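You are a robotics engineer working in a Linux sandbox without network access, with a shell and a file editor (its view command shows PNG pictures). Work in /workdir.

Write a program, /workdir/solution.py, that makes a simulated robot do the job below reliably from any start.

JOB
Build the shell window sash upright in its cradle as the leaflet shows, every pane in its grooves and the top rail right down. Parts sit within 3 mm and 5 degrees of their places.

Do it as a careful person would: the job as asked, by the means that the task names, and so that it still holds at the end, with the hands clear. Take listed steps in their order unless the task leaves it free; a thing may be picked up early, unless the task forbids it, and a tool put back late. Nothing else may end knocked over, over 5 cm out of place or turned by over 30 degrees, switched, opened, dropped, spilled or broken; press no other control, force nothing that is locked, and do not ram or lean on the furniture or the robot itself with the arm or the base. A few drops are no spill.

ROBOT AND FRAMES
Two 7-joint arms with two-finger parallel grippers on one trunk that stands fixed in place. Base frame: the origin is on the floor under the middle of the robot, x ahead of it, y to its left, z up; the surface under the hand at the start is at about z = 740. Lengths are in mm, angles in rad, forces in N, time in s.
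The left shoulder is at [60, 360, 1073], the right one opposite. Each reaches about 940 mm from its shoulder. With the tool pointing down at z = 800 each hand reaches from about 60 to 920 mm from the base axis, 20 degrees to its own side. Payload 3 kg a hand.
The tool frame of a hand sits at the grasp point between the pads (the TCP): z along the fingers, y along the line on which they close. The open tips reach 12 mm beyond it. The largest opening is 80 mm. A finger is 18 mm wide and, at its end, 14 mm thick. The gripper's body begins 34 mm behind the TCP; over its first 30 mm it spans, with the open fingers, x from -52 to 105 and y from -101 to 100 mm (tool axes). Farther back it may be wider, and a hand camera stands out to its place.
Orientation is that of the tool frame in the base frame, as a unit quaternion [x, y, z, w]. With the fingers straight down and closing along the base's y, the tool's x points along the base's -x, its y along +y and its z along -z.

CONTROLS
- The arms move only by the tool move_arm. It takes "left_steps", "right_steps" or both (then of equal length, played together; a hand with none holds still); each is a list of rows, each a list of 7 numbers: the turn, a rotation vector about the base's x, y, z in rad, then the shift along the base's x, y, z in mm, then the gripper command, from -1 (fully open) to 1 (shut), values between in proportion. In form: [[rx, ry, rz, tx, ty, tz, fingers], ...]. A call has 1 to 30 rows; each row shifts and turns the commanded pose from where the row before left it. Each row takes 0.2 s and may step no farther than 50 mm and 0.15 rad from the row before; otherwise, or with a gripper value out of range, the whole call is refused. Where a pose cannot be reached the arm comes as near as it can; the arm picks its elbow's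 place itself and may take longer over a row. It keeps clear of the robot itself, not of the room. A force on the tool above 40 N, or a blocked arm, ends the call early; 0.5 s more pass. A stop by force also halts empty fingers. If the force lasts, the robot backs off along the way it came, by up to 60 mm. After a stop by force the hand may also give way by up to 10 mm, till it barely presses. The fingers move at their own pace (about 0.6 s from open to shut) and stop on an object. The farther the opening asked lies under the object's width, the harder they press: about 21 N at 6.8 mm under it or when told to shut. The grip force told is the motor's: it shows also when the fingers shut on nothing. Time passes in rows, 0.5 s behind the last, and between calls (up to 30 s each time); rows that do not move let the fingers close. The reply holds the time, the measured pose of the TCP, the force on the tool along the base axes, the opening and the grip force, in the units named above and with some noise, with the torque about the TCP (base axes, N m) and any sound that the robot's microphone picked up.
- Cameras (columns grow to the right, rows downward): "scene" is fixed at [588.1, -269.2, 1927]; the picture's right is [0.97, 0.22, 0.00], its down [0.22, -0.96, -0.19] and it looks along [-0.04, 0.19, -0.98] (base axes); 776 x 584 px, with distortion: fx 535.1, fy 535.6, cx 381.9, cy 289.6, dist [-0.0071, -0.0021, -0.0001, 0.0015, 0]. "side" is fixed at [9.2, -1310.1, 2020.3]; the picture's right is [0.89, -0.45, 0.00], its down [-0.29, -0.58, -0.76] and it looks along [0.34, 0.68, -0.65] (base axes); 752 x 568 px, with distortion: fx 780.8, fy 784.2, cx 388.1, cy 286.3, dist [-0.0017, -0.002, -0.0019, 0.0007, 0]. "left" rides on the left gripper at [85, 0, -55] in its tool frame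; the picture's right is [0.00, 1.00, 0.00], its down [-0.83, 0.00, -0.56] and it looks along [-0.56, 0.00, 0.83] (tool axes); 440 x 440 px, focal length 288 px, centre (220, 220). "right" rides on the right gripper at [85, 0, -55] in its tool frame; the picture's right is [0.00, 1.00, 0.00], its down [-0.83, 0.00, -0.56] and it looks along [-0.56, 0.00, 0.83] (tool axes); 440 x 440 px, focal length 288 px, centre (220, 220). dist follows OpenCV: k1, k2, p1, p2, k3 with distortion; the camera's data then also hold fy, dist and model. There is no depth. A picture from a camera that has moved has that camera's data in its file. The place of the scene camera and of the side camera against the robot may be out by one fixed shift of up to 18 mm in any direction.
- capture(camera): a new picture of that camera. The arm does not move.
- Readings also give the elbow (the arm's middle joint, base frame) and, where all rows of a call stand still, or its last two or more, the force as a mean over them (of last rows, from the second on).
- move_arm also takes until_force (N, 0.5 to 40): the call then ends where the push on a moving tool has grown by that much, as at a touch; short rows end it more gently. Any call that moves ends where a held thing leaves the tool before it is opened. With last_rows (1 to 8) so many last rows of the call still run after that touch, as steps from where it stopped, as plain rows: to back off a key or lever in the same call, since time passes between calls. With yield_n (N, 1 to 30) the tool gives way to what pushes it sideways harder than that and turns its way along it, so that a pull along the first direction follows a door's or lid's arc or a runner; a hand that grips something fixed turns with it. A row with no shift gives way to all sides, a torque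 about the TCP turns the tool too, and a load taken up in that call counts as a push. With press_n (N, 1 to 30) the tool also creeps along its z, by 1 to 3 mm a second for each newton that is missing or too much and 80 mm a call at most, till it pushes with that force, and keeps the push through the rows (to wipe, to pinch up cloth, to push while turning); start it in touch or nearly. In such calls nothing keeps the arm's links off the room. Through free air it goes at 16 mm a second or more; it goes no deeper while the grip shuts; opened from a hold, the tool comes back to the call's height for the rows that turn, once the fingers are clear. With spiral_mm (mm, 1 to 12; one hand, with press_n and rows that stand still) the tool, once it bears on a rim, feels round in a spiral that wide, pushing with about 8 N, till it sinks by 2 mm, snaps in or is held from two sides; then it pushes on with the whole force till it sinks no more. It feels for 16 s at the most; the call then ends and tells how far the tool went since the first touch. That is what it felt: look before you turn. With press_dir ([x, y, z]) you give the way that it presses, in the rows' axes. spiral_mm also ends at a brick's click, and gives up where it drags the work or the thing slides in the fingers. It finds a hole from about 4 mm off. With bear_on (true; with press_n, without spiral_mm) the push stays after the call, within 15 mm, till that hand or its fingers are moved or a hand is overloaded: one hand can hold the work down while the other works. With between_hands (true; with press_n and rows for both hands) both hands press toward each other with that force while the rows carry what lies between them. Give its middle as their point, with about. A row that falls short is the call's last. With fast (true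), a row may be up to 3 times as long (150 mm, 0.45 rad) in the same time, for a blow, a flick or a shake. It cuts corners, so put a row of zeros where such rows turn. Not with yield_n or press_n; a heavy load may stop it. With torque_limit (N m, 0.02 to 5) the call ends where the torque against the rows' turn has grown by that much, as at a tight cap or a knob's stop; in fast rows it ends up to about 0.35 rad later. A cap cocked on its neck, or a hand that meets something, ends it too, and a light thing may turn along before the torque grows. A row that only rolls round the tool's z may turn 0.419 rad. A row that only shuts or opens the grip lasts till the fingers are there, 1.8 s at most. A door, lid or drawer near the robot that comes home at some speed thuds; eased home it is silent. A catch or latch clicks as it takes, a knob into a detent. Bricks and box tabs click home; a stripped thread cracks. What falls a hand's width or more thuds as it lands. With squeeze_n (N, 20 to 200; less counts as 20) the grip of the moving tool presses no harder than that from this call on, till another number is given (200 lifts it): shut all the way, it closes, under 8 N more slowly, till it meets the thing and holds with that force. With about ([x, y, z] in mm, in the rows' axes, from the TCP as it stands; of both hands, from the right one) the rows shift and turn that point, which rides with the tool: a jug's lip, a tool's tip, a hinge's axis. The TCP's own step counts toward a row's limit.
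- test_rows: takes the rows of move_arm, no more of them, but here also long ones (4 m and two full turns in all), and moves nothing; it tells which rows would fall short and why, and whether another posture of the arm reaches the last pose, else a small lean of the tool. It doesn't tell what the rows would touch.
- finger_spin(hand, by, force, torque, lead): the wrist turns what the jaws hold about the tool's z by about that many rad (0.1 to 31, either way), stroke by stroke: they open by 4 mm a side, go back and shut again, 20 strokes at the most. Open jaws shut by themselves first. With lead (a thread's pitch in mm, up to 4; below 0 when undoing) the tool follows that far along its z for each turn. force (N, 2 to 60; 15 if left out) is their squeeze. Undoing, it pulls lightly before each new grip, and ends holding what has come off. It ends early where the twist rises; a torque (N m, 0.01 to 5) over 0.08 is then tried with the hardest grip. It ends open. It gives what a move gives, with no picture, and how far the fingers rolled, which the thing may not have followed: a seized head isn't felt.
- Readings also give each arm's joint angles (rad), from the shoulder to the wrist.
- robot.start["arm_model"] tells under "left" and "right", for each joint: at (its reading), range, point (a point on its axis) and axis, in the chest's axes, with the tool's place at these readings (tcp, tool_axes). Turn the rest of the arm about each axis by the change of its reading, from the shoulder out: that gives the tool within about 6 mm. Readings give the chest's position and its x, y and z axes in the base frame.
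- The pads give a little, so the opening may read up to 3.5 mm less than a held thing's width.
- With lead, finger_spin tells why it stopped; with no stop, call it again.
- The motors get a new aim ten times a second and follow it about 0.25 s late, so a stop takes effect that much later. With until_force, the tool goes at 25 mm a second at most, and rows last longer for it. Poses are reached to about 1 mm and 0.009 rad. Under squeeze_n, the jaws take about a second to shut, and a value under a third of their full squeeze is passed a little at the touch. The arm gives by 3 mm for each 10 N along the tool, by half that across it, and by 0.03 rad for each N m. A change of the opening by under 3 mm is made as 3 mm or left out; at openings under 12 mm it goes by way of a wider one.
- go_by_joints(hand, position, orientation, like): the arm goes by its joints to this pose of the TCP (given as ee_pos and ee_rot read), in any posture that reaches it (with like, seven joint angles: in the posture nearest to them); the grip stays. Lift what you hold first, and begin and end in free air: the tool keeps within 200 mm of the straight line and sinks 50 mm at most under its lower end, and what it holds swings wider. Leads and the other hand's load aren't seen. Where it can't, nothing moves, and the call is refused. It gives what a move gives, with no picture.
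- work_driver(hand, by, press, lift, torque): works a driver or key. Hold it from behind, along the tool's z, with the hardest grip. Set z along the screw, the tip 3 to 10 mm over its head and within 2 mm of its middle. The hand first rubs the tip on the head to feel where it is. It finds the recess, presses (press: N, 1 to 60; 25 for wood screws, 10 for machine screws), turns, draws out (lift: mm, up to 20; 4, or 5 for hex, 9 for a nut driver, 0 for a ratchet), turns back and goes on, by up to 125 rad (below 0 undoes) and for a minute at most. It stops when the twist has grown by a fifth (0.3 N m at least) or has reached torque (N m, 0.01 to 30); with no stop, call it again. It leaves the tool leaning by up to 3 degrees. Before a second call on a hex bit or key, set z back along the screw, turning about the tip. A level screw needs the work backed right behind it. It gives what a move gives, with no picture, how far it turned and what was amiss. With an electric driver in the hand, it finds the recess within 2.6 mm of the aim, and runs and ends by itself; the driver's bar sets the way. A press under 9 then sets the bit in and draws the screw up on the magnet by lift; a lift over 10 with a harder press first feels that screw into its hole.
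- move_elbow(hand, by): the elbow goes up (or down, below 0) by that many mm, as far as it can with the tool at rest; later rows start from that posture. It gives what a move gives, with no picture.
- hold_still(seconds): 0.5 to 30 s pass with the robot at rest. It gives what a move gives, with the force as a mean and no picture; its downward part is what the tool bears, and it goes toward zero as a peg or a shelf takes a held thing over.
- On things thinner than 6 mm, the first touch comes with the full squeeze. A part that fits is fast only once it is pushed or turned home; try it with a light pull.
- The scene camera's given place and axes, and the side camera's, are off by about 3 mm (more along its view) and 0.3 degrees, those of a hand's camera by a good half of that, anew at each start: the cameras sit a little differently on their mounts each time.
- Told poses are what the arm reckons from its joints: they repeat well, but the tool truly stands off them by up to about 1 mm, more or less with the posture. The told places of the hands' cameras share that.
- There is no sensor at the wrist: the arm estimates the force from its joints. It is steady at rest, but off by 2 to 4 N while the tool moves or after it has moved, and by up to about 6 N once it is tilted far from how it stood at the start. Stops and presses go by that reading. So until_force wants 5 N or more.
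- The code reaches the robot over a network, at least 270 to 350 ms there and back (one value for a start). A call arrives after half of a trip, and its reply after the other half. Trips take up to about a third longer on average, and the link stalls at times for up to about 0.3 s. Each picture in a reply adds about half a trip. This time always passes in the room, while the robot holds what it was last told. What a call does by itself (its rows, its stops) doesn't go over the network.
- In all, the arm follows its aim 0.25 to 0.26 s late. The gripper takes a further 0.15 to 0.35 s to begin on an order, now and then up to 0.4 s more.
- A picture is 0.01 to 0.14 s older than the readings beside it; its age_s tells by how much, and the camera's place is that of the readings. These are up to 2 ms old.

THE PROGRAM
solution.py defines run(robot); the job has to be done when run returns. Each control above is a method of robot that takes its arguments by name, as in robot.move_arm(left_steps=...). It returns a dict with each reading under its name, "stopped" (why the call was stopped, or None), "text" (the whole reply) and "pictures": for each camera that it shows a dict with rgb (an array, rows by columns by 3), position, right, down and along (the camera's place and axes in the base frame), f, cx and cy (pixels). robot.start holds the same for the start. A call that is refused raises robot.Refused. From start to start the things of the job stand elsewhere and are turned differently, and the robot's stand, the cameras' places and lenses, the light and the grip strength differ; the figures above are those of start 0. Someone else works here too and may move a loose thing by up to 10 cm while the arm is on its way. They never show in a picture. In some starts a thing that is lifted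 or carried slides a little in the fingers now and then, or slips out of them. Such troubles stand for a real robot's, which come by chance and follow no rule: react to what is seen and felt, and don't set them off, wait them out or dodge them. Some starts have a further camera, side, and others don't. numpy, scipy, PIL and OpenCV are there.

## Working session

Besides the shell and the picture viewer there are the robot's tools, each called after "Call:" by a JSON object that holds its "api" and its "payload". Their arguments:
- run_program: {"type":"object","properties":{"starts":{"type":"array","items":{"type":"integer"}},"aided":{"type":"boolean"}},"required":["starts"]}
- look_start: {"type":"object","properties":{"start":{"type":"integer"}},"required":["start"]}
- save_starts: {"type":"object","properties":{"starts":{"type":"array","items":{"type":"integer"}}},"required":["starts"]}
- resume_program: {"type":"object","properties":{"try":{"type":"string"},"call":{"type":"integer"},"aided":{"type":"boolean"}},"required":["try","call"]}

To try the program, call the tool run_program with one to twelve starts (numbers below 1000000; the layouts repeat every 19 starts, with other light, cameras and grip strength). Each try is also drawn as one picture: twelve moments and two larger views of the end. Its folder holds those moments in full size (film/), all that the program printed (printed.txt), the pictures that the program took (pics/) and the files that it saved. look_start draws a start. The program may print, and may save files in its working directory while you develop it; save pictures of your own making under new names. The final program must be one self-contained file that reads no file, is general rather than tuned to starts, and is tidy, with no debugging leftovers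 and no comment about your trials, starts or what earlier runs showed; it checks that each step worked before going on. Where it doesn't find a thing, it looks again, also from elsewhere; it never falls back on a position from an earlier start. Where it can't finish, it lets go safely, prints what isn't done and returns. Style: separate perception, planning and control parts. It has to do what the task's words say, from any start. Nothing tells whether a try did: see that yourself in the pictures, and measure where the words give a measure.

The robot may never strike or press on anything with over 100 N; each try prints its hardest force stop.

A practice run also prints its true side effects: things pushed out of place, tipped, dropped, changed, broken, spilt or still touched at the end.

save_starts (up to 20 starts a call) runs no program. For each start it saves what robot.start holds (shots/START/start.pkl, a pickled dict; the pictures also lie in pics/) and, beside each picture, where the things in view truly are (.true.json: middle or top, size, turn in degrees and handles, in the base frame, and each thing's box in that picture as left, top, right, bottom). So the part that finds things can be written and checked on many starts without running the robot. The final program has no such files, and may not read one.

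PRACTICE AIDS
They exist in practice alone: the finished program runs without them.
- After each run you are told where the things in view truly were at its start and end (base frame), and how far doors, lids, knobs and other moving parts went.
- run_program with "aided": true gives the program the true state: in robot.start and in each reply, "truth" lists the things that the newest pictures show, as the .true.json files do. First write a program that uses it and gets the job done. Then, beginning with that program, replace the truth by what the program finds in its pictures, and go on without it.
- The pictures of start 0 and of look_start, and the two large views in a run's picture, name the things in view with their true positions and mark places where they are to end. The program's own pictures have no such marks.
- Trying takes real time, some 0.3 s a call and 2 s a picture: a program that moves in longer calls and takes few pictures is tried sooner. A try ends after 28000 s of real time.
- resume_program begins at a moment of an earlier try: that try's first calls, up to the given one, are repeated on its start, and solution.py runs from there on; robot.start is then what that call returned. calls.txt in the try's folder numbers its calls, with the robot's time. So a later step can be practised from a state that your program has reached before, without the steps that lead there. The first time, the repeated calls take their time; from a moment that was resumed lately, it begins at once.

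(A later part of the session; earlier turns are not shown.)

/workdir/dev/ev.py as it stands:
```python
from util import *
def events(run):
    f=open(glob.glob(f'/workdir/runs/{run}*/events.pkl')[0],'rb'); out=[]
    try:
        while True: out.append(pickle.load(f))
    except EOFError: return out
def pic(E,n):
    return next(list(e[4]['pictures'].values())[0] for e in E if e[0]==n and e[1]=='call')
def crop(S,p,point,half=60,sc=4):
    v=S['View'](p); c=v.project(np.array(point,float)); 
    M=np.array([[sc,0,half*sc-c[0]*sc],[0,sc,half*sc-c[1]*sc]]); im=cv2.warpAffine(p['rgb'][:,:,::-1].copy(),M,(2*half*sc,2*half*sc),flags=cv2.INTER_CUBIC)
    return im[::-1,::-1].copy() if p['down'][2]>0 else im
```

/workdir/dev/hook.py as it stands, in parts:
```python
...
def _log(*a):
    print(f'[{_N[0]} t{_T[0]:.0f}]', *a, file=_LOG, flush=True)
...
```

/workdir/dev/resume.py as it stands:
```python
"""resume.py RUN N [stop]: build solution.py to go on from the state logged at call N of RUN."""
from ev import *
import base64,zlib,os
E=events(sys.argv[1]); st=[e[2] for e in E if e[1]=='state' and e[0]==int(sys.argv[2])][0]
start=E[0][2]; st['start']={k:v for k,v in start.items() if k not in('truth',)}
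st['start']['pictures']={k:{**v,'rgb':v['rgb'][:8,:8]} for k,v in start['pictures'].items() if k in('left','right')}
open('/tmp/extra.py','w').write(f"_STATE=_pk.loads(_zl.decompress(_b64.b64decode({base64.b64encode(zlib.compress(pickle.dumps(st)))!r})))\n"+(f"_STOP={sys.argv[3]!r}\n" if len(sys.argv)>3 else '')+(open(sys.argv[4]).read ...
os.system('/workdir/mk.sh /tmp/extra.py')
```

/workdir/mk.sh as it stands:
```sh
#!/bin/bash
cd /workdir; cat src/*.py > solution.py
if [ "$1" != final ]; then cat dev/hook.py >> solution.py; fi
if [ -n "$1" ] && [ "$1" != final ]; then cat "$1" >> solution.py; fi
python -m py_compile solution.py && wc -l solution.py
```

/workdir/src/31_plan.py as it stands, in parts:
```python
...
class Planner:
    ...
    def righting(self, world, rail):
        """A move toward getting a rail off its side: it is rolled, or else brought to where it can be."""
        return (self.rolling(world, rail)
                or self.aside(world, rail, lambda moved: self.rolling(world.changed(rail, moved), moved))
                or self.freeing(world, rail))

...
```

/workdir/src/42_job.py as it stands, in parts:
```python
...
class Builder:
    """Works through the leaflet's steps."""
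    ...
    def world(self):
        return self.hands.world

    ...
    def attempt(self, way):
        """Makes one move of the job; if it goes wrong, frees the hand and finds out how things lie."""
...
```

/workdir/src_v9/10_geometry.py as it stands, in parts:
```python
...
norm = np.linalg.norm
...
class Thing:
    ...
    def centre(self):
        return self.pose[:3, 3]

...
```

```bash
cd /workdir; cat src/42_job.py
```

```text
# =============================================================================
# Control: the job
# =============================================================================

class Builder:
    """Works through the leaflet's steps."""

    def __init__(self, robot):
        self.hands = Hands(robot)
        self.lookout = Lookout(self.hands)
        self.planner = Planner({hand.side: hand.arm for hand in self.hands})
        self.steps = leaflet_steps()
        self.standing_high = []
        self.misses = collections.Counter()

    @property
    def world(self):
        return self.hands.world

    # ---- loose parts ----

    def approach(self, way):
        """Brings the hand to the part and, unless the camera is then edge on to it, looks at it again."""
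        hand, part = self.hands[way.side], way.part
        if hand.drift > 0.6:
            self.hands.park(hand)
        hand.opening = way.opening
        self.hands.travel(hand, way.before(LOOK_RISE), way.take)
        if not way.sidelong and not self.lookout.find_again(hand, part):
            raise Setback(f"a {part.kind} was not where it had been")
        way.take = part.pose @ inverse(way.in_hand)

    def take(self, way):
        hand, part = self.hands[way.side], way.part
        self.approach(way)
        hand.go(way.before(32))
        trouble = "the fingers met something on the way to"
        if hand.touch(way.take, 9) < 2.5:
            hand.set_fingers(0)
            trouble = None if hand.width > 0.35 and -3.6 < hand.width - way.width < 2 else "the fingers closed amiss at"
        if trouble:
            self.misses[part] += 1
            if part.racked and self.misses[part] > 1 and hand.width <= 0.35:
                self.world.loose.remove(part)
            hand.set_fingers(max(way.opening, min(hand.width + 10, 80)))
            hand.go(way.before(LOOK_RISE))
            raise Setback(f"{trouble} a {part.kind}")
        hand.part, hand.in_hand = part, way.in_hand
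        self.world.loose.remove(part)

    def release(self, hand):
        hand.part = None
        hand.set_fingers(min(hand.width + 12, 80))
        hand.go(raised(hand.aim, 70), 35.0)

    def lay_down(self, way):
        """Sets the part down.  A pane then falls over, and has to be looked for."""
        hand, part = self.hands[way.side], way.part
        self.hands.travel(hand, way.hover, way.put)
        hand.touch(raised(way.put, -0.5), 8)
        part.pose = Thing(part.kind, way.goal).flat
        self.world.loose += [part] * (part.kind != "pane")
        self.release(hand)

    def drag(self, way):
        """Draws a part along with the shut fingertips, lightly if what it lies on might come along.  Only a pane
        that lies flat is sure to slide; anything else may tip or roll, and has to be found anew."""
        hand, part = self.hands[way.side], way.part
        self.approach(way)
        hand.set_fingers(0)
        hand.go(raised(way.take, 25))
        hand.touch(raised(way.take, -10 if part.perched else -3), 7)
        height = (hand.pose - way.take)[2, 3]
        landed = height < (5 if part.lies_flat and part.kind != "pane" else 15)
        slides = part.kind == "pane" and part.lies_flat and height < 5
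        if landed:
            hand.wipe(way.put, 5 if part.perched else 10, 8.0 if slides else 2.5)
        if slides:
            part.pose = way.goal
        else:
            self.world.loose.remove(part)
        hand.go(raised(hand.aim, LOOK_RISE))
        if not landed:
            raise Setback(f"the fingers met something on the way to a {part.kind}")
        self.lookout.search(way.goal[:3, 3])

    # ---- building ----

    def build_in(self, way):
        hand, place, world = self.hands[way.side], way.place, self.world
        flip = inverse(world.goal(place)) @ way.goal
        self.hands.travel(hand, way.hover, way.put)
        for attempt in range(8):
            in_hand = self.lookout.locate_held(hand, place, attempt)
            if in_hand is None:
                continue
            seat = world.goal(place) @ flip @ inverse(in_hand)
            lift = self.planner.least_lift(way, seat, place.slide, world.room())
            if lift is None:
                hand.go(raised(hand.aim, 30))
                raise Setback(f"the {place.name} lies badly in the hand")
            hand.feel([world.cradle.pose @ pose @ flip @ inverse(in_hand) for pose in place.path(lift, attempt)], 12)
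            # A bar that meets anything may have caught by one end and turned in the fingers.
            if hand.pose[2, 3] - seat[2, 3] < (lift + 2 if place.kind == "bar" else place.slide + 1):
                world.built[place] = Thing(place.kind, world.goal(place))
                self.release(hand)
                if self.seat(place, self.hands.other(hand)):
                    return
                way.part.pose = world.goal(place)
                raise Setback(f"the {place.name} is not in its place")
            hand.go(moved_to(hand.aim, z=seat[2, 3] + place.rise), 10.0)
        self.misses[place] += 1
        raise Jam(f"the {place.name} did not go in")

    def seat(self, place, watcher):
        """Checks that a part is right down, and presses it if it is not.  Where no finger gets at it,
        the parts that follow push it down.  Tells whether the part is there at all."""
        height = self.lookout.height(watcher, place)
        for _ in range(3):
            hand = height is not None and height >= place.play and self.press(place, height)
            if hand:
                height = self.lookout.height(self.hands.other(hand), place)
            else:
                break
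        if height is None:
            del self.world.built[place]
            return False
        self.standing_high = [place] * int(height > place.play + 1)
        return True

    def press(self, place, height):
        """Presses a built part down with the shut fingertips.  Returns the hand that did it, if one could."""
        part, hand = self.world.built[place], None
        for along, forward in {"rail": [(114, 0), (-114, 0), (38, 0)], "bar": [(0, 6)]}.get(place.kind, [(0, 0)]):
            point = moved_to(self.world.cradle.pose @ shift(along, forward) @ place.pose, z=part.top + height)[:3, 3]
            found = self.planner.pressing(self.world, part, point, height + 3)
            if found:
                hand, tool = self.hands[found[0]], found[1]
                hand.opening = 0.0
                self.hands.travel(hand, raised(tool, 80), raised(tool, -height))
                hand.go(raised(tool, 15))
                hand.touch(raised(tool, -height - 7), 7 if place.kind == "pane" else 20)
                hand.go(raised(tool, 80))
        return hand

    def square_up(self, pane):
        """Pinches a built pane by its top edge, which turns it into line with its grooves if it is not."""
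        way = self.planner.off_table(self.world, pane)
        if way is None:
            return
        hand = self.hands[way.side]
        hand.opening = way.opening
        try:
            self.hands.travel(hand, way.before(LOOK_RISE), way.take)
            view = self.hands.look(hand)
            self.lookout.align(view)
            if hand.touch(way.take @ inverse(view.tool) @ hand.pose, 9) < 2.5:
                hand.set_fingers(0)
            self.release(hand)
        except Setback as setback:
            print(setback)

    # ---- the order of things ----

    def attempt(self, way):
        """Makes one move of the job; if it goes wrong, frees the hand and finds out how things lie."""
        try:
            if way.drags:
                self.drag(way)
            else:
                self.take(way)
                (self.build_in if way.place else self.lay_down)(way)
        except Setback as setback:
            print(setback)
            self.planner.failed.append(way)
            self.recover(way, setback)
            if isinstance(setback, Jam) and way.place in self.steps[-1]:
                # A pane that has missed a groove spreads the uprights too wide for the top rail.
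                for place in self.steps[-2]:
                    self.square_up(self.world.built[place])

    def recover(self, way, setback):
        hand, part = self.hands[way.side], way.part
        for attempt in range(4):
            try:
                if isinstance(setback, Slip):
                    return self.trace(way)
                if hand.part and part.kind == "pane" and attempt < 2:
                    return self.build_in(way)
                if hand.part:
                    self.put_back(way)
                return self.lookout.search(part.centre)
            except Setback as another:
                setback = another
                print(setback)
        raise Setback(f"the {part.kind} could not be dealt with")

    def trace(self, way):
        """Finds a part that has slipped.  It may lie near the hand, have dropped back into its slot, lie anywhere,
        or have dropped into its place."""
        hand, part, world = self.hands[way.side], way.part, self.world
        point = hand.pose[:3, 3]
        views = self.lookout.look_round(point)
        if part.racked and "pane" in self.lookout.missing() and norm((point - part.centre)[:2]) < 25:
            world.loose.append(part)
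            self.lookout.inspect(part)
        self.lookout.look_everywhere(views)
        if way.place and part.kind in self.lookout.missing() and norm((point - way.put[:3, 3])[:2]) < 25:
            world.built[way.place] = Thing(part.kind, world.goal(way.place))
            self.seat(way.place, self.hands.other(hand))

    def put_back(self, way):
        """Lays a held part down where it came from, or else on a free spot."""
        world, part, way.in_hand = self.world, way.part, self.hands[way.side].in_hand
        spots = itertools.islice(self.planner.free_spots(world, part), 60)
        for pose in itertools.chain([] if part.kind == "pane" else [part.pose], spots):
            if self.planner.laying(way, pose, world.room()) < np.inf:
                return self.lay_down(way)
        raise Setback(f"there is no spot on which to put the {part.kind} down")

    def fill(self, steps):
        """Fills the places of the first of the steps."""
        places, searches, views = steps[0], 0, []
        for _ in range(4 * len(places) + 24):
            empty = [place for place in places if place not in self.world.built]
            if not empty:
                return
            if any(self.misses[place] > 3 for place in empty):
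                break
            first = empty == places and places[0].kind in ("stile", "mullion")
            way = first and self.planner.clearing(self.world, steps) or self.planner.next_way(self.world, empty)
            if way:
                searches, views = 0, []
                self.attempt(way)
            elif searches < 2:
                searches += 1
                views += self.lookout.overview((FROM_ABOVE, ASLANT)[searches - 1])
                self.lookout.take_stock(views, searches == 2)
            else:
                raise Setback(f"no part can be brought to the place of the {empty[0].name}")
        raise Setback(f"there were too many setbacks at the {empty[0].name}")

    def build(self):
        self.lookout.survey()
        for index in range(len(self.steps)):
            self.fill(self.steps[index:])

    def withdraw(self):
        """Sets down what the hands still hold, well away from the table's edges, and takes them away."""
        for hand in sorted(self.hands, key=lambda one: one.part is None) * 2:
            try:
                if hand.part:
                    inland = moved_to(hand.aim, self.world.lane - 50, self.world.cradle.centre[1])
                    hand.move(self.hands.route(hand, inland) or [])
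                    hand.touch(moved_to(hand.aim, z=TABLE), 8)
                    self.release(hand)
                self.hands.park(hand)
            except Setback as setback:
                print(setback)

    def undone(self):
        empty = [place for step in self.steps for place in step if not self.world or place not in self.world.built]
        return [place.name for place in self.standing_high + empty]


def run(robot):
    builder = Builder(robot)
    try:
        builder.build()
    except Setback as setback:
        print("Giving up:", setback)
    builder.withdraw()
    print("Not done: " + ", ".join(builder.undone()) if builder.undone() else "The sash is built.")
```

```bash
cd /workdir; cat dev/hook.py; cat src/40_hand.py
```

```text
# ---- development logging ----
import pickle as _pk, time as _time, traceback as _tb, inspect as _insp, base64 as _b64, zlib as _zl
_plain_run = run
_LOG = open('log.txt', 'w'); _EV = open('events.pkl', 'wb'); _N = [0]; _T = [0.0]; _TRUTH = [None]; _W0 = _time.time(); _STATE = None; _STOP = None
np.set_printoptions(precision=1, suppress=True, linewidth=220)
def _log(*a):
    print(f'[{_N[0]} t{_T[0]:.0f}]', *a, file=_LOG, flush=True)
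def _ev(*a):
    _pk.dump((_N[0],) + a, _EV); _EV.flush()
class _Done(Exception): pass
_print = print
def print(*a, **k):
    _print(*a, **k)
    if not k: _print(f'[{_N[0]} t{_T[0]:.0f}] PRINT', *a, file=_LOG, flush=True)
class _Robot:
    def __init__(s, r):
        s.r = r; s.start = r.start; s.Refused = r.Refused
        if _STATE: s.start = {**_STATE['start'], **{k: v for k, v in r.start.items() if k != 'pictures'}}; _N[0] = _STATE['n']
        _ev('start', s.start)
    def __getattr__(s, name):
        def call(**k):
            _N[0] += 1
            try: r = getattr(s.r, name)(**k)
            except s.Refused as e: _log('REFUSED', name, e); raise
            _T[0] = r.get('time', _T[0]); _ev('call', name, k, r)
            if r.get('truth'): _TRUTH[0] = r['truth']
            extra = [l[:110] for l in r['text'].split('\n') if not l.startswith(('left_', 'right_', 'time', 'chest', 'left joints', 'right joints', 'taken', 'truth', 'hardest press')) and 'stops so far' not in l]
            if name != 'capture' and (r.get('stopped') or extra): _log(name, {a: b for a, b in k.items() if 'steps' not in a and a not in ('like', 'position', 'orientation')}, '|'.join(extra)[:300])
            return r
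        return call
def _truth(kind, p):
    near = [x for x in (_TRUTH[0] or []) if kind in x['name'] and norm(np.array(x['centre']) - p) < 25]
    return f" truth-fit {np.array(near[0]['centre']) - p}" if near else ''
_fit = fit_shape
def fit_shape(shape, guess, sigma, views, screens=(), search=True):
    f = _fit(shape, guess, sigma, views, screens, search)
    kind = next((k for k, v in SHAPES.items() if v is shape), 'sash'); who = _insp.stack(0); who = next(x.function for x in who[1:] if x.function not in ('fit_along', 'refit', 'fit_rack', '<listcomp>', '<genexpr>', 'rolled', 'fit'))
    if len(views) <= 2 and who not in ('fit_lying', 'find_rack', 'find_fixtures', 'take_stock', 'find_panes', 'find_table_end'):
        d = difference(guess, f.pose)
        _log(' fit', who, kind, f'v{len(views)} {f.support:.2f}/{f.crosswise:.2f}/{f.clarity:.2f}/{f.count}', (f.pose - guess)[:3, 3], np.degrees(guess[:3, :3] @ d[3:]), _truth(kind, f.pose[:3, 3]))
        _ev('fit', who, kind, guess, f.pose, [v.pose for v in views], f.support)
    return f
def _wrap(cls, name, before=None, after=None):
    g = getattr(cls, name)
    def f(self, *a, **k):
        if before: before(self, *a, **k)
        try: r = g(self, *a, **k)
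        except Setback as e:
            if not getattr(e, 'seen', 0): e.seen = 1; _log('SETBACK', e)
            raise
        if after: after(self, r, *a, **k)
        return r
    setattr(cls, name, f)
def _state(s):
    w = s.world
    return dict(n=_N[0], fixtures={k: t.pose for k, t in w.fixtures.items()}, loose=[(t.kind, t.pose) for t in w.loose], built=[p.name for p in w.built],
                end=w.end, hands={h.side: (h.mount, h.aim, h.opening) for h in s.hands})
def _way(s, w):
    what = w.place.name if w.place else f'{"drag" if w.drags else "aside"} {w.part.kind} to {w.goal[:3, 3]}'
    _log('==', what, w.side, 'from', w.part.centre, f'tilt {np.degrees(np.arccos(min(1, -w.take[2, 2]))):.0f} cost {w.cost:.1f} lift {w.lift} open {w.opening} cpu {_time.process_time():.0f} wall {_time.time() - _W0:.0f}')
    _ev('state', _state(s))
    if _STOP and _STOP in what: raise _Done
def _restore(s, r, robot):
    if _STATE:
        places = {p.name: p for step in s.steps for p in step}
        w = s.hands.world = World({k: Thing(k, p) for k, p in _STATE['fixtures'].items()}, [Thing(*x) for x in _STATE['loose']], end=_STATE.get('end', np.inf))
        for n in _STATE['built']: w.built[places[n]] = Thing(places[n].kind, w.goal(places[n]))
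        for h in s.hands:
            h.mount, h.aim, h.opening = _STATE['hands'][h.side]
            if h.aim is None: h.aim = h.pose
_survey = Lookout.survey
Lookout.survey = lambda s: None if _STATE else _survey(s)
def _stock(s, r, *a):
    _log('stock', ' '.join(f'{t.kind}{t.centre.round()}' + ('' if t.kind not in STOCK or t.lies_flat and t.pose[2, 2] > .9 else f'p{np.degrees(np.arcsin(t.pose[2, 0])):.0f}r{np.degrees(roll_of(t.pose)):.0f}') for t in s.world.things() if t.kind not in ('pane', 'margin', 'leaflet', 'cradle') and t not in s.world.built.values()), 'missing', s.missing())
_wrap(Builder, '__init__', None, _restore)
_wrap(Builder, 'attempt', _way)
_wrap(Builder, 'press', lambda s, p, h: _log('PRESS', p.name, h))
_wrap(Lookout, 'take_stock', None, _stock)
_wrap(Lookout, 'height', None, lambda s, r, h, p: _log(' height', p.name, r if r is None else round(r, 1)))
_wrap(Lookout, 'watch', None, lambda s, r, h, p, *a: _log(' watch', r and (r.eye, np.degrees(np.arctan2(r.pose[1, 2], r.pose[0, 2])).round())))
_wrap(Hand, 'feel', None, lambda s, r, p, f: _log(' feel', f, (s.pose - p[-1])[:3, 3], np.degrees(rotvec(s.pose @ inverse(p[-1]))), 'F', s.readings[s.side + '_ft_force']))
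_wrap(Hand, 'set_fingers', None, lambda s, r, o: o or _log(' fingers', s.width, s.readings[s.side + '_grip_force']))
def run(robot):
    try: _plain_run(_Robot(robot))
    except _Done: pass
    except Exception: _log(_tb.format_exc()); print(_tb.format_exc()[-600:])
    _log('end wall', round(_time.time() - _W0))


# =============================================================================
# Control: the hands
# =============================================================================

class Setback(Exception):
    """A move or a check did not work out."""


class Slip(Setback):
    """A part left the hand."""


class Jam(Setback):
    """A part did not go into its place."""


class Hand:
    """Moves one hand, and knows what it holds."""

    def __init__(self, robot, side, readings):
        self.robot, self.side, self.readings = robot, side, readings
        self.arm = Arm(robot.start, side)
        self.mount = camera_mount(robot.start["pictures"][side], self.width)
        self.aim, self.opening = self.pose, 80.0
        self.part = self.in_hand = None

    @property
    def pose(self):
        pose = shift(*self.readings[self.side + "_ee_pos"])
        pose[:3, :3] = Rotation.from_quat(self.readings[self.side + "_ee_rot"]).as_matrix()
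        return pose

    @property
    def joints(self):
        return np.array(self.readings[self.side + "_joint angles"])

    @property
    def width(self):
        return self.readings[self.side + "_grip_width"]

    @property
    def parked(self):
        return norm((self.pose - self.arm.rest)[:3, 3]) < 10

    @property
    def drift(self):
        """How far the arm has strayed from its elbow-up posture."""
        joints = self.arm.posture(self.pose)
        return 0.0 if joints is None else np.abs(joints - self.joints).max()

    def bodies(self):
        """The hand and its load as (shape, pose in the tool frame)."""
        hand = [(hand_shape(round(max(self.width, self.opening))), np.eye(4))]
        return hand + ([(self.part.shape, self.in_hand)] if self.part else [])

    def look(self):
        picture = self.robot.capture(camera=self.side)["pictures"][self.side]
        return View(picture, self.mount, self.width)

    def row_to(self, pose):
        """The row that brings the aim to the pose, in the figures that the robot takes."""
        spin, step = rotvec(pose @ inverse(self.aim)).round(4), (pose - self.aim)[:3, 3].round(1)
        self.aim = moved_to(turn(*spin) @ self.aim, *(self.aim[:3, 3] + step))
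        return spin.tolist() + step.tolist() + [1 - self.opening / 40]

    def follow(self, poses, **options):
        """Runs through the poses.  Returns why it ended early, or None."""
        for first in range(0, len(poses), 30):
            rows = [self.row_to(pose) for pose in poses[first:first + 30]]
            try:
                reply = self.robot.move_arm(**{self.side + "_steps": rows}, **options)
            except self.robot.Refused as refusal:
                self.aim = self.pose
                raise Setback(f"a move was refused: {refusal}") from None
            self.readings.update(reply)
            trouble = reply["stopped"] or ("out of reach" if "out of reach" in reply["text"] else None)
            trust = 1.0 if trouble else 0.0 if options else 0.25
            self.aim = self.aim @ twist(trust * difference(self.aim, self.pose))
            if self.part and self.width < (0.3 if self.part.kind == "pane" else 8.0):
                kind, self.part = self.part.kind, None
                raise Slip(f"the {kind} slipped out of the {self.side} hand")
            if trouble:
                return trouble
        return None

    def move(self, poses):
        trouble = self.follow(poses)
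        if trouble:
            raise Setback(f"the {self.side} arm was stopped: {trouble}")

    def go(self, pose, step=20.0):
        self.move(line(self.aim, pose, step))

    def feel(self, poses, force):
        """Goes slowly through the poses, but stops at a touch.  Returns how far short of the last it is."""
        self.follow([pose for a, b in chain([self.aim] + poses) for pose in line(a, b, 5.0, 0.03)], until_force=force)
        return norm((self.pose - poses[-1])[:3, 3])

    def touch(self, pose, force):
        """Feels its way to a pose, the last bit at a creep.  The force is an estimate, so a touch counts when
        it is felt twice in one place."""
        short = np.inf
        for _ in range(6):
            before, short = short, self.feel(line(self.aim, pose, 2.0)[-5:], force)
            if min(short, before - short) < 2:
                break
        return short

    def wipe(self, pose, force, step):
        """Goes level to over or under the pose, bearing down on what the fingertips rest on."""
        self.follow(line(self.aim, moved_to(pose, z=self.aim[2, 3]), step), press_n=force, press_dir=[0, 0, -1])
        self.aim = self.pose

    def set_fingers(self, opening):
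        self.opening = opening
        self.follow([self.aim])

    def straighten(self):
        """Brings the elbow back up."""
        pose = self.pose
        try:
            self.readings.update(self.robot.go_by_joints(
                hand=self.side, position=pose[:3, 3].tolist(), like=self.arm.posture(pose).tolist(),
                orientation=Rotation.from_matrix(pose[:3, :3]).as_quat().tolist()))
        except self.robot.Refused:
            self.readings.update(self.robot.move_elbow(hand=self.side, by=300))
        self.aim = self.pose


class Hands:
    """Takes the two hands about, clear of the things and of each other."""

    def __init__(self, robot):
        readings = dict(robot.start)
        self.both = {side: Hand(robot, side, readings) for side in SIDES}
        self.world = None

    def __getitem__(self, side):
        return self.both[side]

    def __iter__(self):
        return iter(self.both.values())

    def other(self, hand):
        return self.both[other_side(hand.side)]

    def room(self, hand, things=True):
        other, world = self.other(hand), self.world
        bounds = (world.wall, world.end) if world else (1000.0, np.inf)
        return Room(world.things() if world and things else [], *bounds, (other.arm, other.joints))

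    def route(self, hand, *stops):
        lane = self.world.lane if self.world else 450.0
        return find_route(hand.arm, hand.joints, hand.aim, stops, self.room(hand), hand.bodies(), lane)

    def travel(self, hand, *stops):
        """Goes to the first stop, fit to go on to the others.  The other hand makes way where it is near or
        no route is clear; failing that, this one starts from its rest."""
        room = self.room(hand, things=False)
        postures = [joints for joints in map(hand.arm.posture, stops) if joints is not None]
        gaps = [room.gap(hand_shape(80), pose, table=False) for pose in stops]
        if min(gaps + [room.arm_gap(hand.arm.balls(joints)) - 20 for joints in postures]) < 30:
            self.park(self.other(hand))
        poses = self.route(hand, *stops)
        for one in (self.other(hand), hand, self.other(hand)):
            if poses is None and self.park(one):
                poses = self.route(hand, *stops)
        if poses is None:
            raise Setback(f"no clear route for the {hand.side} hand")
        hand.move(poses)

    def park(self, hand):
        """Brings a hand to its rest, elbow up.  Tells whether there was a route."""
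        poses = [] if hand.parked else self.route(hand, hand.arm.rest)
        if poses is None:
            return False
        hand.move(poses)
        if hand.drift > 0.25:
            hand.straighten()
        return True

    def look(self, hand):
        view, other = hand.look(), self.other(hand)
        view.screens.append((hand_shape(round(other.width)), other.pose))
        return view

    def look_at(self, hand, target, stances):
        """A picture of the target from the first (distance, yaw, slope) that the hand can get to, or None."""
        room, tries = self.room(hand), 0
        hand.opening = 80.0
        for distance, yaw, slope in stances:
            pose = viewpoint(np.array(target, float), distance, deg(yaw), deg(slope))
            joints = hand.arm.posture(pose)
            within_reach = hand.arm.slack(joints) > 0.1
            if within_reach and min(room.gap(hand_shape(80), pose), room.arm_gap(hand.arm.balls(joints))) > 30:
                poses, tries = self.route(hand, pose), tries + 1
                if poses:
                    hand.move(poses)
                    return self.look(hand)
                if tries == 3:
                    self.park(hand)
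                if tries == 8:
                    break
        return None
```

```bash
cd /workdir; cat src/30_arm.py; ls runs | tail -20
```

```text
# =============================================================================
# Planning: the arms and the room they have
# =============================================================================

SIDES = ("left", "right")
OUTWARD = {"left": 1, "right": -1}


def other_side(side):
    return "left" if side == "right" else "right"


def tool_pose(position, yaw=0.0, tilt=0.0):
    """The tool pointing down, then tilted so that its camera rises, then turned about the vertical."""
    return shift(*position) @ turn(z=yaw) @ turn(y=tilt) @ DOWN


def yaw_of(tool):
    return np.arctan2(-tool[1, 0] - tool[0, 1], tool[1, 1] - tool[0, 0])


class Arm:
    """The kinematics of one arm."""

    MARGIN = 0.1
    BALLS = np.array([70.0] * 4 + [66.0] * 2 + [64.0] * 3 + [50.0] * 2 + [57.0] * 3)
    BASE = Shape([column(120, (-330, 70))])  # about the shoulder, with the room that the robot leaves round it

    def __init__(self, start, side):
        model = start["arm_model"][side]
        chest = np.array(start["chest position"])
        self.at = np.array(model["at"])
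        self.low, self.high = np.array(model["range"]).T
        self.low[3] = 0.5
        self.axes = np.array(model["axis"]) / norm(model["axis"], axis=1, keepdims=True)
        self.points = np.array(model["point"]) + chest
        self.home = shift(*(chest + model["tcp"]))
        self.home[:3, :3] = Rotation.from_matrix(np.array(model["tool_axes"]).T).as_matrix()
        self.twists = np.zeros((7, 4, 4))
        self.twists[:, :3, :3] = np.cross(np.eye(3), self.axes[:, None])
        self.twists[:, :3, 3] = np.cross(self.points, self.axes)
        self.squares = self.twists @ self.twists
        self.outward = OUTWARD[side]
        self.rest = tool_pose((300, 560 * self.outward, 1080))
        self.hub = 480.0, 100.0 * self.outward

    def forward(self, joints):
        """The tool's pose, and each joint's axis and place."""
        angles = (joints - self.at)[:, None, None]
        frames = np.eye(4) + np.sin(angles) * self.twists + (1 - np.cos(angles)) * self.squares
        for k in range(1, 7):
            frames[k] = frames[k - 1] @ frames[k]
        axes = np.einsum("kij,kj->ki", frames[:, :3, :3], self.axes)
        points = np.einsum("kij,kj->ki", frames[:, :3, :3], self.points) + frames[:, :3, 3]
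        return frames[6] @ self.home, axes, points

    def settle(self, joints, target, free, rounds):
        """Turns the free joints as little as may be till the tool is at the target; None if it can't."""
        joints = joints.copy()
        for _ in range(rounds):
            tool, axes, points = self.forward(joints)
            error = np.r_[(target[:3, 3] - tool[:3, 3]) / 1000, rotvec(target[:3, :3] @ tool[:3, :3].T)]
            if norm(error) < 1e-3:
                return joints
            arms = (tool[:3, 3] - points) / 1000
            sweeps = axes[:, [1, 2, 0]] * arms[:, [2, 0, 1]] - axes[:, [2, 0, 1]] * arms[:, [1, 2, 0]]
            slopes = np.hstack([sweeps, axes])[free]
            step = slopes @ np.linalg.solve(slopes.T @ slopes + 1e-5 * np.eye(6), error)
            joints[free] += step * min(1.0, 0.5 / np.abs(step).max())
        return None

    def slack(self, joints):
        """How far the joints are from their nearest stop."""
        return -1.0 if joints is None else np.min(np.minimum(joints - self.low, self.high - joints) - self.MARGIN)

    def posture(self, target):
        """The joints, elbow up, that put the tool at the target; None if it is out of reach."""
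        reach = target[:3, 3] - 207 * target[:3, 2] - self.points[0]
        if norm(reach) > 810:
            return None
        bearing = np.arctan2(reach[1], reach[0])
        guess = np.array([bearing * self.axes[0, 2], 0.2, 0.0, 2.0, 0.0, 0.9, wrap(bearing - yaw_of(target))])
        joints = self.settle(guess, target, [0, 1, 3, 4, 5, 6], 16)
        if joints is not None:
            middle = (self.low[6] + self.high[6]) / 2
            joints[6] = middle + wrap(joints[6] - middle)
        return joints if self.slack(joints) > 0 and joints[5] > -0.1 else None

    def track(self, joints, poses):
        """The joints that the arm takes along the poses; None if it would run into a stop."""
        least, track = min(self.slack(joints) - 0.02, 0.0), []
        for pose in poses:
            previous, joints = joints, self.settle(joints, pose, slice(None), 5)
            if self.slack(joints) < least or np.abs(joints - previous).max() > 0.45:
                return None
            track.append(joints)
        return track

    def passage(self, joints, start, *stops):
        """The joints after going through free air to the first stop and straight on to the others, or None."""
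        up, near = moved_to(start, z=max(start[2, 3], stops[0][2, 3] + 40)), raised(stops[0], 15)
        middles = [up, near], [up, *self.at_hub(up, raised(near, 25)), near]
        for middle, long_way in itertools.product(middles, (False, True)):
            legs = chain([start, *middle, *stops])
            track = self.track(joints, [pose for a, b in legs for pose in line(a, b, long_way=long_way)])
            if track:
                return track[-1]
        return None

    def at_hub(self, *poses):
        """The poses moved to where the arm turns its tool most freely."""
        return [moved_to(pose, *self.hub) for pose in poses]

    def balls(self, joints):
        """The middles of the balls that hold the arm from its shoulder to its wrist."""
        _, axes, points = self.forward(joints)
        forearm = [(-365, 0), (-295, 0), (-220, 0), (-150, 50), (-75, 80), (0, 88), (0, 40), (0, -10)]
        return np.vstack([np.linspace(points[0], points[2], 4), points[3] + np.outer((-55, 55), axes[3]),
                          points[4] - self.outward * np.array(forearm) @ axes[4:6]])


class Room:
    """What a hand has to keep clear of: things, the wall, the table as far as its left end, and the other arm,
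    given as (arm, joints)."""

    FAR = 40.0

    def __init__(self, things, wall, end, other=None):
        self.clouds = [apply(thing.pose, thing.shape.skin) for thing in things]
        self.wall, self.end, self.other_balls = wall, end, None
        if other:
            arm, joints = other
            self.clouds += [apply(arm.forward(joints)[0], hand_shape(80).skin), arm.BASE.skin + arm.points[0]]
            self.other_balls = arm.balls(joints)
        self.lows = np.array([cloud.min(0) for cloud in self.clouds])
        self.highs = np.array([cloud.max(0) for cloud in self.clouds])

    def tall(self):
        points = np.vstack(self.clouds)
        return cKDTree(np.vstack([points[points[:, 2] > TABLE + 40], (0, 0, 0)]))

    def gap(self, shape, pose, table=True):
        """The room left round a shape.  The table counts as a little lower than it is."""
        outline = apply(pose, shape.corners)
        low, high = outline.min(0), outline.max(0)
        gap = min(self.FAR, self.wall - high[0], max(low[2] - TABLE + 5, low[1] - self.end) if table else self.FAR)
        near = np.flatnonzero(((self.lows < high + gap) & (self.highs > low - gap)).all(1))
        back = inverse(pose)
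        if len(near):
            points = np.vstack([self.clouds[k] for k in near])
            points = points[((points > low - gap) & (points < high + gap)).all(1)]
            gap = shape.distance(apply(back, points)).min(initial=gap)
        if self.other_balls is not None:
            gap = min(gap, (shape.distance(apply(back, self.other_balls)) - Arm.BALLS).min())
        return gap

    def arm_gap(self, balls):
        gaps = np.minimum(self.tall.query(balls, distance_upper_bound=130)[0], self.wall - balls[:, 0])
        gaps = np.minimum(gaps, np.maximum(balls[:, 2] - TABLE - 40, balls[:, 1] - self.end))
        if self.other_balls is not None:
            gaps = np.minimum(gaps, (norm(balls[:, None] - self.other_balls, axis=2) - Arm.BALLS).min(1))
        return (gaps - Arm.BALLS).min()


def line(start, end, step=40.0, swing=0.13, long_way=False):
    """Poses from the start (left out) to the end; the turn about the vertical may go the long way round."""
    yaw = wrap(yaw_of(end) - yaw_of(start))
    yaw -= 2 * np.pi * np.sign(yaw) * (long_way and abs(yaw) > 0.3)
    lean = rotvec(inverse(start) @ turn(z=-yaw) @ end)
    count = int(max(norm(end[:3, 3] - start[:3, 3]) / step, (abs(yaw) + norm(lean)) / swing)) + 1
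    poses = []
    for share in np.arange(1, count + 1) / count:
        poses.append(turn(z=share * yaw) @ start @ turn(*(share * lean)))
        poses[-1][:3, 3] = start[:3, 3] + share * (end[:3, 3] - start[:3, 3])
    return poses


def routes(arm, start, end, lane):
    """Chains of poses from the start to the end: over the top, along the lane in front of the sash, by the hub,
    and last by way of any point in the air."""
    chains = []
    for rise in (0, 40, 90, 150, 220, 300):
        height = max(start[2, 3], end[2, 3]) + rise
        up, down = moved_to(start, z=height), moved_to(end, z=height)
        near = raised(end, 10)
        chains += [[up, down], [up, moved_to(up, x=lane), moved_to(down, x=lane), down],
                   [up, moved_to(down, x=lane), down], [up, moved_to(up, x=lane), down],
                   [up, moved_to(down, x=lane), moved_to(near, x=lane), near],
                   [up, moved_to(up, x=lane), moved_to(down, x=lane), moved_to(near, x=lane), near],
                   [raised(start, rise), raised(end, rise)], [up, *arm.at_hub(up, down), down],
                   [up, *arm.at_hub(up, down), near], [up, *arm.at_hub(up, raised(end, rise)), near], [up, near]]
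    chains.sort(key=lambda middle: sum(norm((b - a)[:3, 3]) + 20 for a, b in chain([start, *middle, end])))
    for point in np.random.default_rng(0).uniform((330, -150, 980), (650, 450, 1250), (15, 3)) * (1, arm.outward, 1):
        chains += [[raised(start, rise), moved_to(like, *point), raised(end, rise)]
                   for like in (start, end) for rise in (0, 60)]
    return [[start, *middle, end] for middle in chains]


def find_route(arm, joints, start, stops, room, bodies, lane):
    """Poses that take the tool to the first stop, with the arm and the bodies, (shape, pose in the tool), clear
    of the room, and in a posture in which the arm can go straight on to the other stops."""
    def gap(pose):
        return min(room.gap(shape, pose @ place) for shape, place in bodies)

    end, onward = stops[0], [pose for a, b in chain(stops) for pose in line(a, b)]
    tight, arm_gap = [min(gap(pose) - 1.5, 4.0) for pose in (start, end)], room.arm_gap(arm.balls(joints))
    if tight[1] < -1.5:
        return None
    for wide, long_way in itertools.product((18.0, 9.0), (False, True)):
        for points in routes(arm, start, end, lane):
            poses, needs = [], []
            for a, b in chain(points):
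                if norm(a - b) > 0.01:
                    leg = line(a, b, long_way=long_way)
                    straight = norm((a - b)[:3, :3]) < 0.01
                    leaving = straight and norm((b - start)[:2, 3]) < 1
                    arriving = straight and norm((a - end)[1:3, 3]) < 11 or straight and norm((a - end)[:2, 3]) < 1
                    poses += leg + leg[-1:]
                    needs += [tight[0] if leaving else tight[1] if arriving else wide] * (len(leg) + 1)
            if all(gap(pose) >= need for pose, need in zip(poses, needs)):
                track = arm.track(joints, poses + onward)
                least = (min(wide / 2, arm_gap - 2 + 3 * max(0, k - 5)) for k in itertools.count())
                if track is not None and all(room.arm_gap(arm.balls(posture)) > next(least) for posture in track):
                    return poses
    return None
042_start128
042_start129
042_start130
042_start131
042_start132
042_start133
042_start134
043_start133
044_start135
044_start136
044_start137
044_start138
044_start139
044_start140
044_start141
044_start142
044_start143
044_start144
044_start145
044_start146
```

```bash
cd /workdir/dev; cat > /tmp/x.py <<'EOF'
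def _b(self):
    for k in range(4):
        rail = min((p for p in self.world.loose if p.kind == 'rail'), key=lambda p: norm(p.centre[:2] - (457, -65)))
        _log('rail', rail.centre, rail.on_its_side)
        if not rail.on_its_side: break
        way = self.planner.righting(self.world, rail)
        if way is None:
            _log('no way'); break
        self.attempt(way)
    raise _Done
Builder.build = _b
EOF
grep -v 'until_force\| sash v\|fit inspect\|watch\|find_again\|fit_held\|height_by' ../runs/044_start143/log.txt | head -40 | cut -c1-260; python resume.py 044_start143 64 NOSTOP /tmp/x.py
```

```text
[16 t27] stock rack[744. 267. 740.] rail[739. -56. 754.] rail[521. -65. 754.] stile[ 414. -346.  753.] mullion[ 744. -415.  748.] mullion[ 684. -411.  748.] stile[ 558. -412.  753.] mullion[ 897. -355.  748.] bar[ 851. -476.  747.] bar[ 798. -466.  747.] bar[8
[16 t27] == bottom rail right from [739.2 -55.9 754. ] tilt 0 cost 3.3 lift 0.0 open 52 cpu 22 wall 170
[20 t59]  feel 9 [0.4 0.1 0.5] [ 0.1 -0.1 -0.1] F [0.4, -0.2, 0.3]
[21 t60]  fingers 25.8 31.2
[22 t62] move_arm {} stopped in row 5 (right hand): the held thing left the tool; the commanded pose is now the measured one
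[22 t62] PRINT the rail slipped out of the right hand
[27 t73] stock rack[744. 268. 740.] rail[521. -65. 754.] stile[ 414. -346.  753.] mullion[ 744. -416.  748.] mullion[ 684. -411.  748.] stile[ 558. -413.  753.] mullion[ 898. -355.  748.] bar[ 851. -476.  747.] bar[ 798. -466.  747.] bar[817. -60. 747.] bar[ 7
[27 t73] == bottom rail right from [521.4 -65.2 754. ] tilt 0 cost 3.4 lift 0.0 open 52 cpu 24 wall 237
[31 t82]  feel 9 [-0.1 -0.1  0.5] [-0.1 -0.1 -0.1] F [0.7, -0.6, 2.0]
[32 t84]  fingers 25.8 31.3
[37 t98]  feel 12 [-0.3  0.6  1.5] [-0.   0.2  0.1] F [0.3, -0.8, 4.0]
[40 t101]  height bottom rail 0.1
[40 t101] == drag rail to [739.4 -25.2 753. ] left from [702.6 -61.9 753. ] tilt 0 cost 0.0 lift 0.0 open 30 cpu 40 wall 321
[45 t132]  fingers 0.0 23.0
[47 t136]  feel 7 [ 0.2 -0.2  2.4] [-0.1  0.2  0.1] F [-1.5, 0.9, 4.6]
[48 t137]  feel 7 [ 0.2 -0.2  2.4] [-0.   0.2  0.1] F [-1.4, 1.0, 4.3]
[55 t159] stock rack[745. 267. 740.] stile[ 414. -346.  753.] mullion[ 744. -416.  748.] mullion[ 684. -411.  748.] stile[ 558. -413.  753.] mullion[ 899. -356.  748.] bar[ 851. -476.  747.] bar[ 798. -466.  747.] bar[817. -60. 747.] bar[ 744. -262.  747.] rai
[55 t159] == aside rail to [457.  -65.2 753. ] right from [739.7 -26.6 753. ] tilt 0 cost 1.5 lift 0.0 open 54 cpu 43 wall 418
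[59 t168]  feel 9 [-0.1  0.1 -0.1] [-0.  -0.  -0.3] F [-0.1, 0.0, 1.1]
[60 t170]  fingers 28.1 31.4
[62 t177]  feel 8 [-0.3  0.   0.7] [ 0.1  0.1 -0.2] F [-0.4, 0.8, 2.7]
[64 t180] == aside bar to [ 387.  -135.2  747. ] right from [817.  -59.7 747. ] tilt 20 cost 9.3 lift 0.0 open 80 cpu 44 wall 469
[70 t202]  feel 9 [-0.3 -0.1 -0.5] [-0.  -0.1 -0. ] F [1.3, -0.8, 3.2]
[71 t204]  fingers 64.6 30.8
[73 t213]  feel 8 [0.4 0.2 0.2] [ 0.1 -0.2 -0.2] F [1.3, 1.0, 2.3]
[75 t216] == stile 1 right from [ 558.4 -412.6  753. ] tilt 45 cost 2.0 lift 0.0 open 52 cpu 45 wall 530
[82 t246]  feel 9 [-0.3  0.1  0.6] [ 0.1  0.1 -0.2] F [0.0, -0.8, 2.5]
[83 t248]  fingers 25.8 31.1
[89 t271]  feel 12 [ 0.8 -0.3  1.3] [0.3 0.  0.2] F [-0.1, -1.8, 4.5]
[92 t274]  height stile 1 0.0
[92 t274] == aside stile to [ 527.  -415.2  753. ] right from [ 414.3 -345.6  753. ] tilt 0 cost 4.3 lift 0.0 open 52 cpu 53 wall 662
[99 t303]  feel 9 [-0.1 -0.1 -0.5] [ 0.1 -0.1  0.1] F [1.1, 0.0, 2.2]
[100 t305]  fingers 25.8 30.7
[102 t311]  feel 8 [-0.  -0.2  0.5] [ 0.   0.  -0.2] F [0.2, 0.3, 1.0]
[104 t313] == stile 2 left from [ 527.  -415.2  753. ] tilt 33 cost 5.2 lift 0.0 open 52 cpu 54 wall 727
[111 t338]  feel 9 [-0.1 -0.8 23.3] [-0.5  0.1 -0.2] F [0.2, -0.7, 1.0]
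[112 t339]  feel 9 [ 0.4 -0.2 23.3] [-0.3  0.2 -0.3] F [1.1, 0.6, 2.2]
[114 t342] PRINT the fingers met something on the way to a stile
[119 t356] stock rack[745. 267. 740.] mullion[ 744. -415.  748.] mullion[ 684. -411.  748.] mullion[ 898. -355.  748.] bar[ 851. -476.  747.] bar[ 798. -466.  747.] bar[ 744. -261.  747.] rail[456. -67. 753.]p0r90 bar[ 386. -135.  747.] stile[ 473. -440.  753.
[119 t356] == stile 2 left from [ 473.2 -439.9  753. ] tilt 33 cost 5.1 lift 0.0 open 52 cpu 58 wall 793
2511 solution.py
```

Call:
{"api": "resume_program", "payload": {"try": "044_start143", "call": 64, "aided": true}}

```text
start 143: the program ran to its end; ended at 352 s after 58 calls; force stops 0; side effects: none; picture: runs/045_start143/film.png
truly, at the start (base frame, mm): sash rail middle [522.0, -65.0, 754.0], turned -76.0 degrees; sash rail middle [740.0, -56.0, 754.0], turned -84.0 degrees; sash stile middle [415.0, -345.0, 753.0], turned -81.0 degrees; sash mullion middle [685.0, -411.0, 748.0], turned -88.0 degrees; sash mullion middle [744.0, -415.0, 748.0], turned -92.0 degrees; sash mullion middle [899.0, -354.0, 748.0], turned -5.0 degrees; sash stile middle [559.0, -412.0, 753.0], turned -105.0 degrees; shell pane middle [659.0, 310.0, 779.0], turned -90.0 degrees; shell pane middle [659.0, 222.0, 779.0], turned -90.0 degrees; shell pane middle [715.0, 310.0, 779.0], turned -90.0 degrees; shell pane middle [715.0, 222.0, 779.0], turned -90.0 degrees; shell pane middle [771.0, 310.0, 779.0], turned -90.0 degrees; shell pane middle [771.0, 222.0, 779.0], turned -90.0 degrees; shell pane middle [827.0, 311.0, 779.0], turned -90.0 degrees; shell pane middle [827.0, 223.0, 779.0], turned -90.0 degrees; short bar middle [745.0, -261.0, 747.0],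 turned -175.0 degrees
truly, at the end (base frame, mm): sash rail middle [633.0, -100.0, 769.0], turned -90.0 degrees; sash rail middle [462.0, -67.0, 753.0], turned -90.0 degrees; sash stile middle [415.0, -345.0, 753.0], turned -81.0 degrees; sash mullion middle [685.0, -411.0, 748.0], turned -88.0 degrees; sash mullion middle [744.0, -415.0, 748.0], turned -92.0 degrees; sash mullion middle [899.0, -354.0, 748.0], turned -5.0 degrees; sash stile middle [559.0, -412.0, 753.0], turned -105.0 degrees; shell pane middle [659.0, 310.0, 779.0], turned -90.0 degrees; shell pane middle [659.0, 222.0, 779.0], turned -90.0 degrees; shell pane middle [715.0, 310.0, 779.0], turned -90.0 degrees; shell pane middle [715.0, 222.0, 779.0], turned -90.0 degrees; shell pane middle [771.0, 310.0, 779.0], turned -90.0 degrees; shell pane middle [771.0, 222.0, 779.0], turned -90.0 degrees; shell pane middle [827.0, 311.0, 779.0], turned -90.0 degrees; shell pane middle [827.0, 223.0, 779.0], turned -90.0 degrees; short bar middle [745.0, -261.0, 747.0], turned -175.0 degrees
```

```bash
cd /workdir; cut -c1-220 runs/045_start143/log.txt | head -90; ls runs/045_start143/pics | head -40
```

```text
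[64 t0]  fit camera_mount sash v1 0.00/0.00/0.00/0 [0. 0. 0.] [0. 0. 0.] 
[64 t0]  fit camera_mount sash v1 0.00/0.00/0.00/0 [0. 0. 0.] [0. 0. 0.] 
[64 t0] rail [457.  -65.2 753. ] True
[64 t0] == drag rail to [413.  -65.2 753. ] left from [457.  -65.2 753. ] tilt 0 cost 0.0 lift 0.0 open 30 cpu 4 wall 351
[68 t199]  fit find_again rail v1 0.92/0.93/0.57/860 [-0.2 -0.8  0.2] [-0.  -0.  -0.2]  truth-fit [ 0.2 -1.  -0.2]
[69 t201]  fingers 0.0 24.7
[71 t205] move_arm {'until_force': 7} stopped in row 8 (left hand): the force on the tool changed by as much as was asked; the commanded pose now li
[71 t205]  feel 7 [0.1 0.7 2.8] [0.2 0.1 0. ] F [0.6, -0.6, 2.1]
[72 t207] move_arm {'until_force': 7} stopped in row 2 (left hand): the force on the tool changed by as much as was asked; the commanded pose now li
[72 t207]  feel 7 [0.1 0.5 2.7] [-0.1 -0.2  0. ] F [0.8, 0.0, 1.8]
[77 t222]  fit check_rack sash v1 1.00/0.92/0.71/10 [ 0.  -1.3 -0. ] [ 0.  -0.   0.1] 
[79 t228]  fit inspect rail v1 0.99/0.98/0.77/533 [0.2 0.2 0.4] [-0.  -0.  -0.1]  truth-fit [ 0.8  0.8 -0.5]
[79 t228] stock rack[745. 267. 740.] stile[ 414. -346.  753.] mullion[ 744. -416.  748.] mullion[ 684. -411.  748.] stile[ 559. -413.  753.] mullion[ 899. -356.  748.] bar[ 851. -476.  747.] bar[ 798. -466.  747.] bar[81
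[79 t228] rail [456.2 -67.8 753. ] True
[79 t228] == drag rail to [412.2 -67.7 753. ] left from [456.2 -67.8 753. ] tilt 0 cost 0.0 lift 0.0 open 30 cpu 12 wall 442
[82 t241]  fit find_again rail v1 0.94/0.92/0.59/864 [0.2 0.9 0.1] [ 0.  -0.  -0.1]  truth-fit [ 0.6 -0.1 -0.1]
[83 t243]  fingers 0.0 23.8
[85 t247] move_arm {'until_force': 7} stopped in row 8 (left hand): the force on the tool changed by as much as was asked; the commanded pose now li
[85 t247]  feel 7 [ 0.4 -0.1  2.7] [-0.  -0.2  0. ] F [-0.2, 0.0, 1.0]
[86 t249] move_arm {'until_force': 7} stopped in row 2 (left hand): the force on the tool changed by as much as was asked; the commanded pose now li
[86 t249]  feel 7 [0.3 0.  2.7] [-0.  -0.2 -0.1] F [0.0, 0.7, 1.1]
[91 t265]  fit check_rack sash v1 1.00/0.93/0.71/12 [ 0.  -1.4 -0. ] [ 0.  -0.   0.1] 
[93 t270]  fit inspect rail v1 0.96/0.94/0.75/540 [0.7 0.6 0.4] [-0.  -0.  -0.1]  truth-fit [ 0.3  0.5 -0.4]
[93 t270] stock rack[745. 267. 740.] stile[ 414. -346.  753.] mullion[ 744. -416.  748.] mullion[ 684. -411.  748.] stile[ 559. -413.  753.] mullion[ 899. -356.  748.] bar[ 851. -476.  747.] bar[ 798. -466.  747.] bar[81
[93 t270] rail [456.7 -67.5 753. ] True
[93 t270] == drag rail to [412.7 -67.4 753. ] left from [456.7 -67.5 753. ] tilt 0 cost 0.0 lift 0.0 open 30 cpu 19 wall 514
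[96 t283]  fit find_again rail v1 0.93/0.92/0.57/866 [0.1 0.6 0.2] [ 0.  -0.  -0.1]  truth-fit [ 0.2 -0.1 -0.2]
[97 t285]  fingers 0.0 24.4
[99 t289] move_arm {'until_force': 7} stopped in row 8 (left hand): the force on the tool changed by as much as was asked; the commanded pose now li
[99 t289]  feel 7 [ 0.3 -0.6  2.4] [-0.   0.  -0.1] F [0.4, 0.3, 3.4]
[100 t290]  feel 7 [ 0.2 -0.3  2.3] [-0.  -0.1 -0.1] F [1.3, -0.4, 6.2]
[106 t308]  fit check_rack sash v1 0.00/0.00/0.00/0 [0. 0. 0.] [0. 0. 0.] 
[108 t311]  fit inspect rail v1 0.98/0.90/0.77/533 [0.1 0.7 0.3] [-0.  -0.  -0.1]  truth-fit [ 0.5  0.3 -0.4]
[108 t311] stock rack[745. 267. 740.] stile[ 414. -346.  753.] mullion[ 744. -416.  748.] mullion[ 684. -411.  748.] stile[ 559. -414.  753.] mullion[ 899. -356.  748.] bar[ 851. -476.  747.] bar[ 798. -466.  747.] bar[8
[108 t311] rail [458.5 -67.3 753. ] True
[108 t311] == drag rail to [414.5 -67.2 753. ] left from [458.5 -67.3 753. ] tilt 0 cost 0.0 lift 0.0 open 30 cpu 24 wall 583
[111 t324]  fit find_again rail v1 0.94/0.93/0.59/868 [0.3 0.8 0. ] [ 0.  -0.  -0.1]  truth-fit [ 0.2 -0.5 -0. ]
[112 t326]  fingers 0.0 24.2
[114 t330] move_arm {'until_force': 7} stopped in row 8 (left hand): the force on the tool changed by as much as was asked; the commanded pose now li
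[114 t330]  feel 7 [-0.1 -0.4  2.7] [ 0.1  0.  -0.1] F [0.7, 1.3, 5.1]
[115 t331] move_arm {'until_force': 7} stopped in row 2 (left hand): the force on the tool changed by as much as was asked; the commanded pose now li
[115 t331]  feel 7 [-0.  -0.1  2.7] [ 0.1  0.  -0.1] F [0.6, -0.5, 1.2]
[120 t347]  fit check_rack sash v1 1.00/0.95/0.71/16 [ 0.  -1.3 -0. ] [ 0.  -0.   0.1] 
[122 t351]  fit inspect rail v1 0.98/0.97/0.76/531 [-0.5  0.2 -0.2] [-0.   0.  -0.1]  truth-fit [1.3 0.9 0.1]
[122 t351] stock rack[745. 267. 740.] stile[ 414. -346.  753.] mullion[ 744. -416.  748.] mullion[ 684. -411.  748.] stile[ 559. -413.  753.] mullion[ 899. -356.  748.] bar[ 851. -476.  747.] bar[ 798. -466.  747.] bar[8
[122 t351] end wall 640
090_left.json
090_left.png
100_right.json
100_right.png
103_right.json
103_right.png
107_left.json
107_left.png
118_right.json
118_right.png
120_right.json
120_right.png
124_left.json
124_left.png
135_right.json
135_right.png
137_right.json
137_right.png
141_left.json
141_left.png
151_right.json
151_right.png
153_right.json
153_right.png
```

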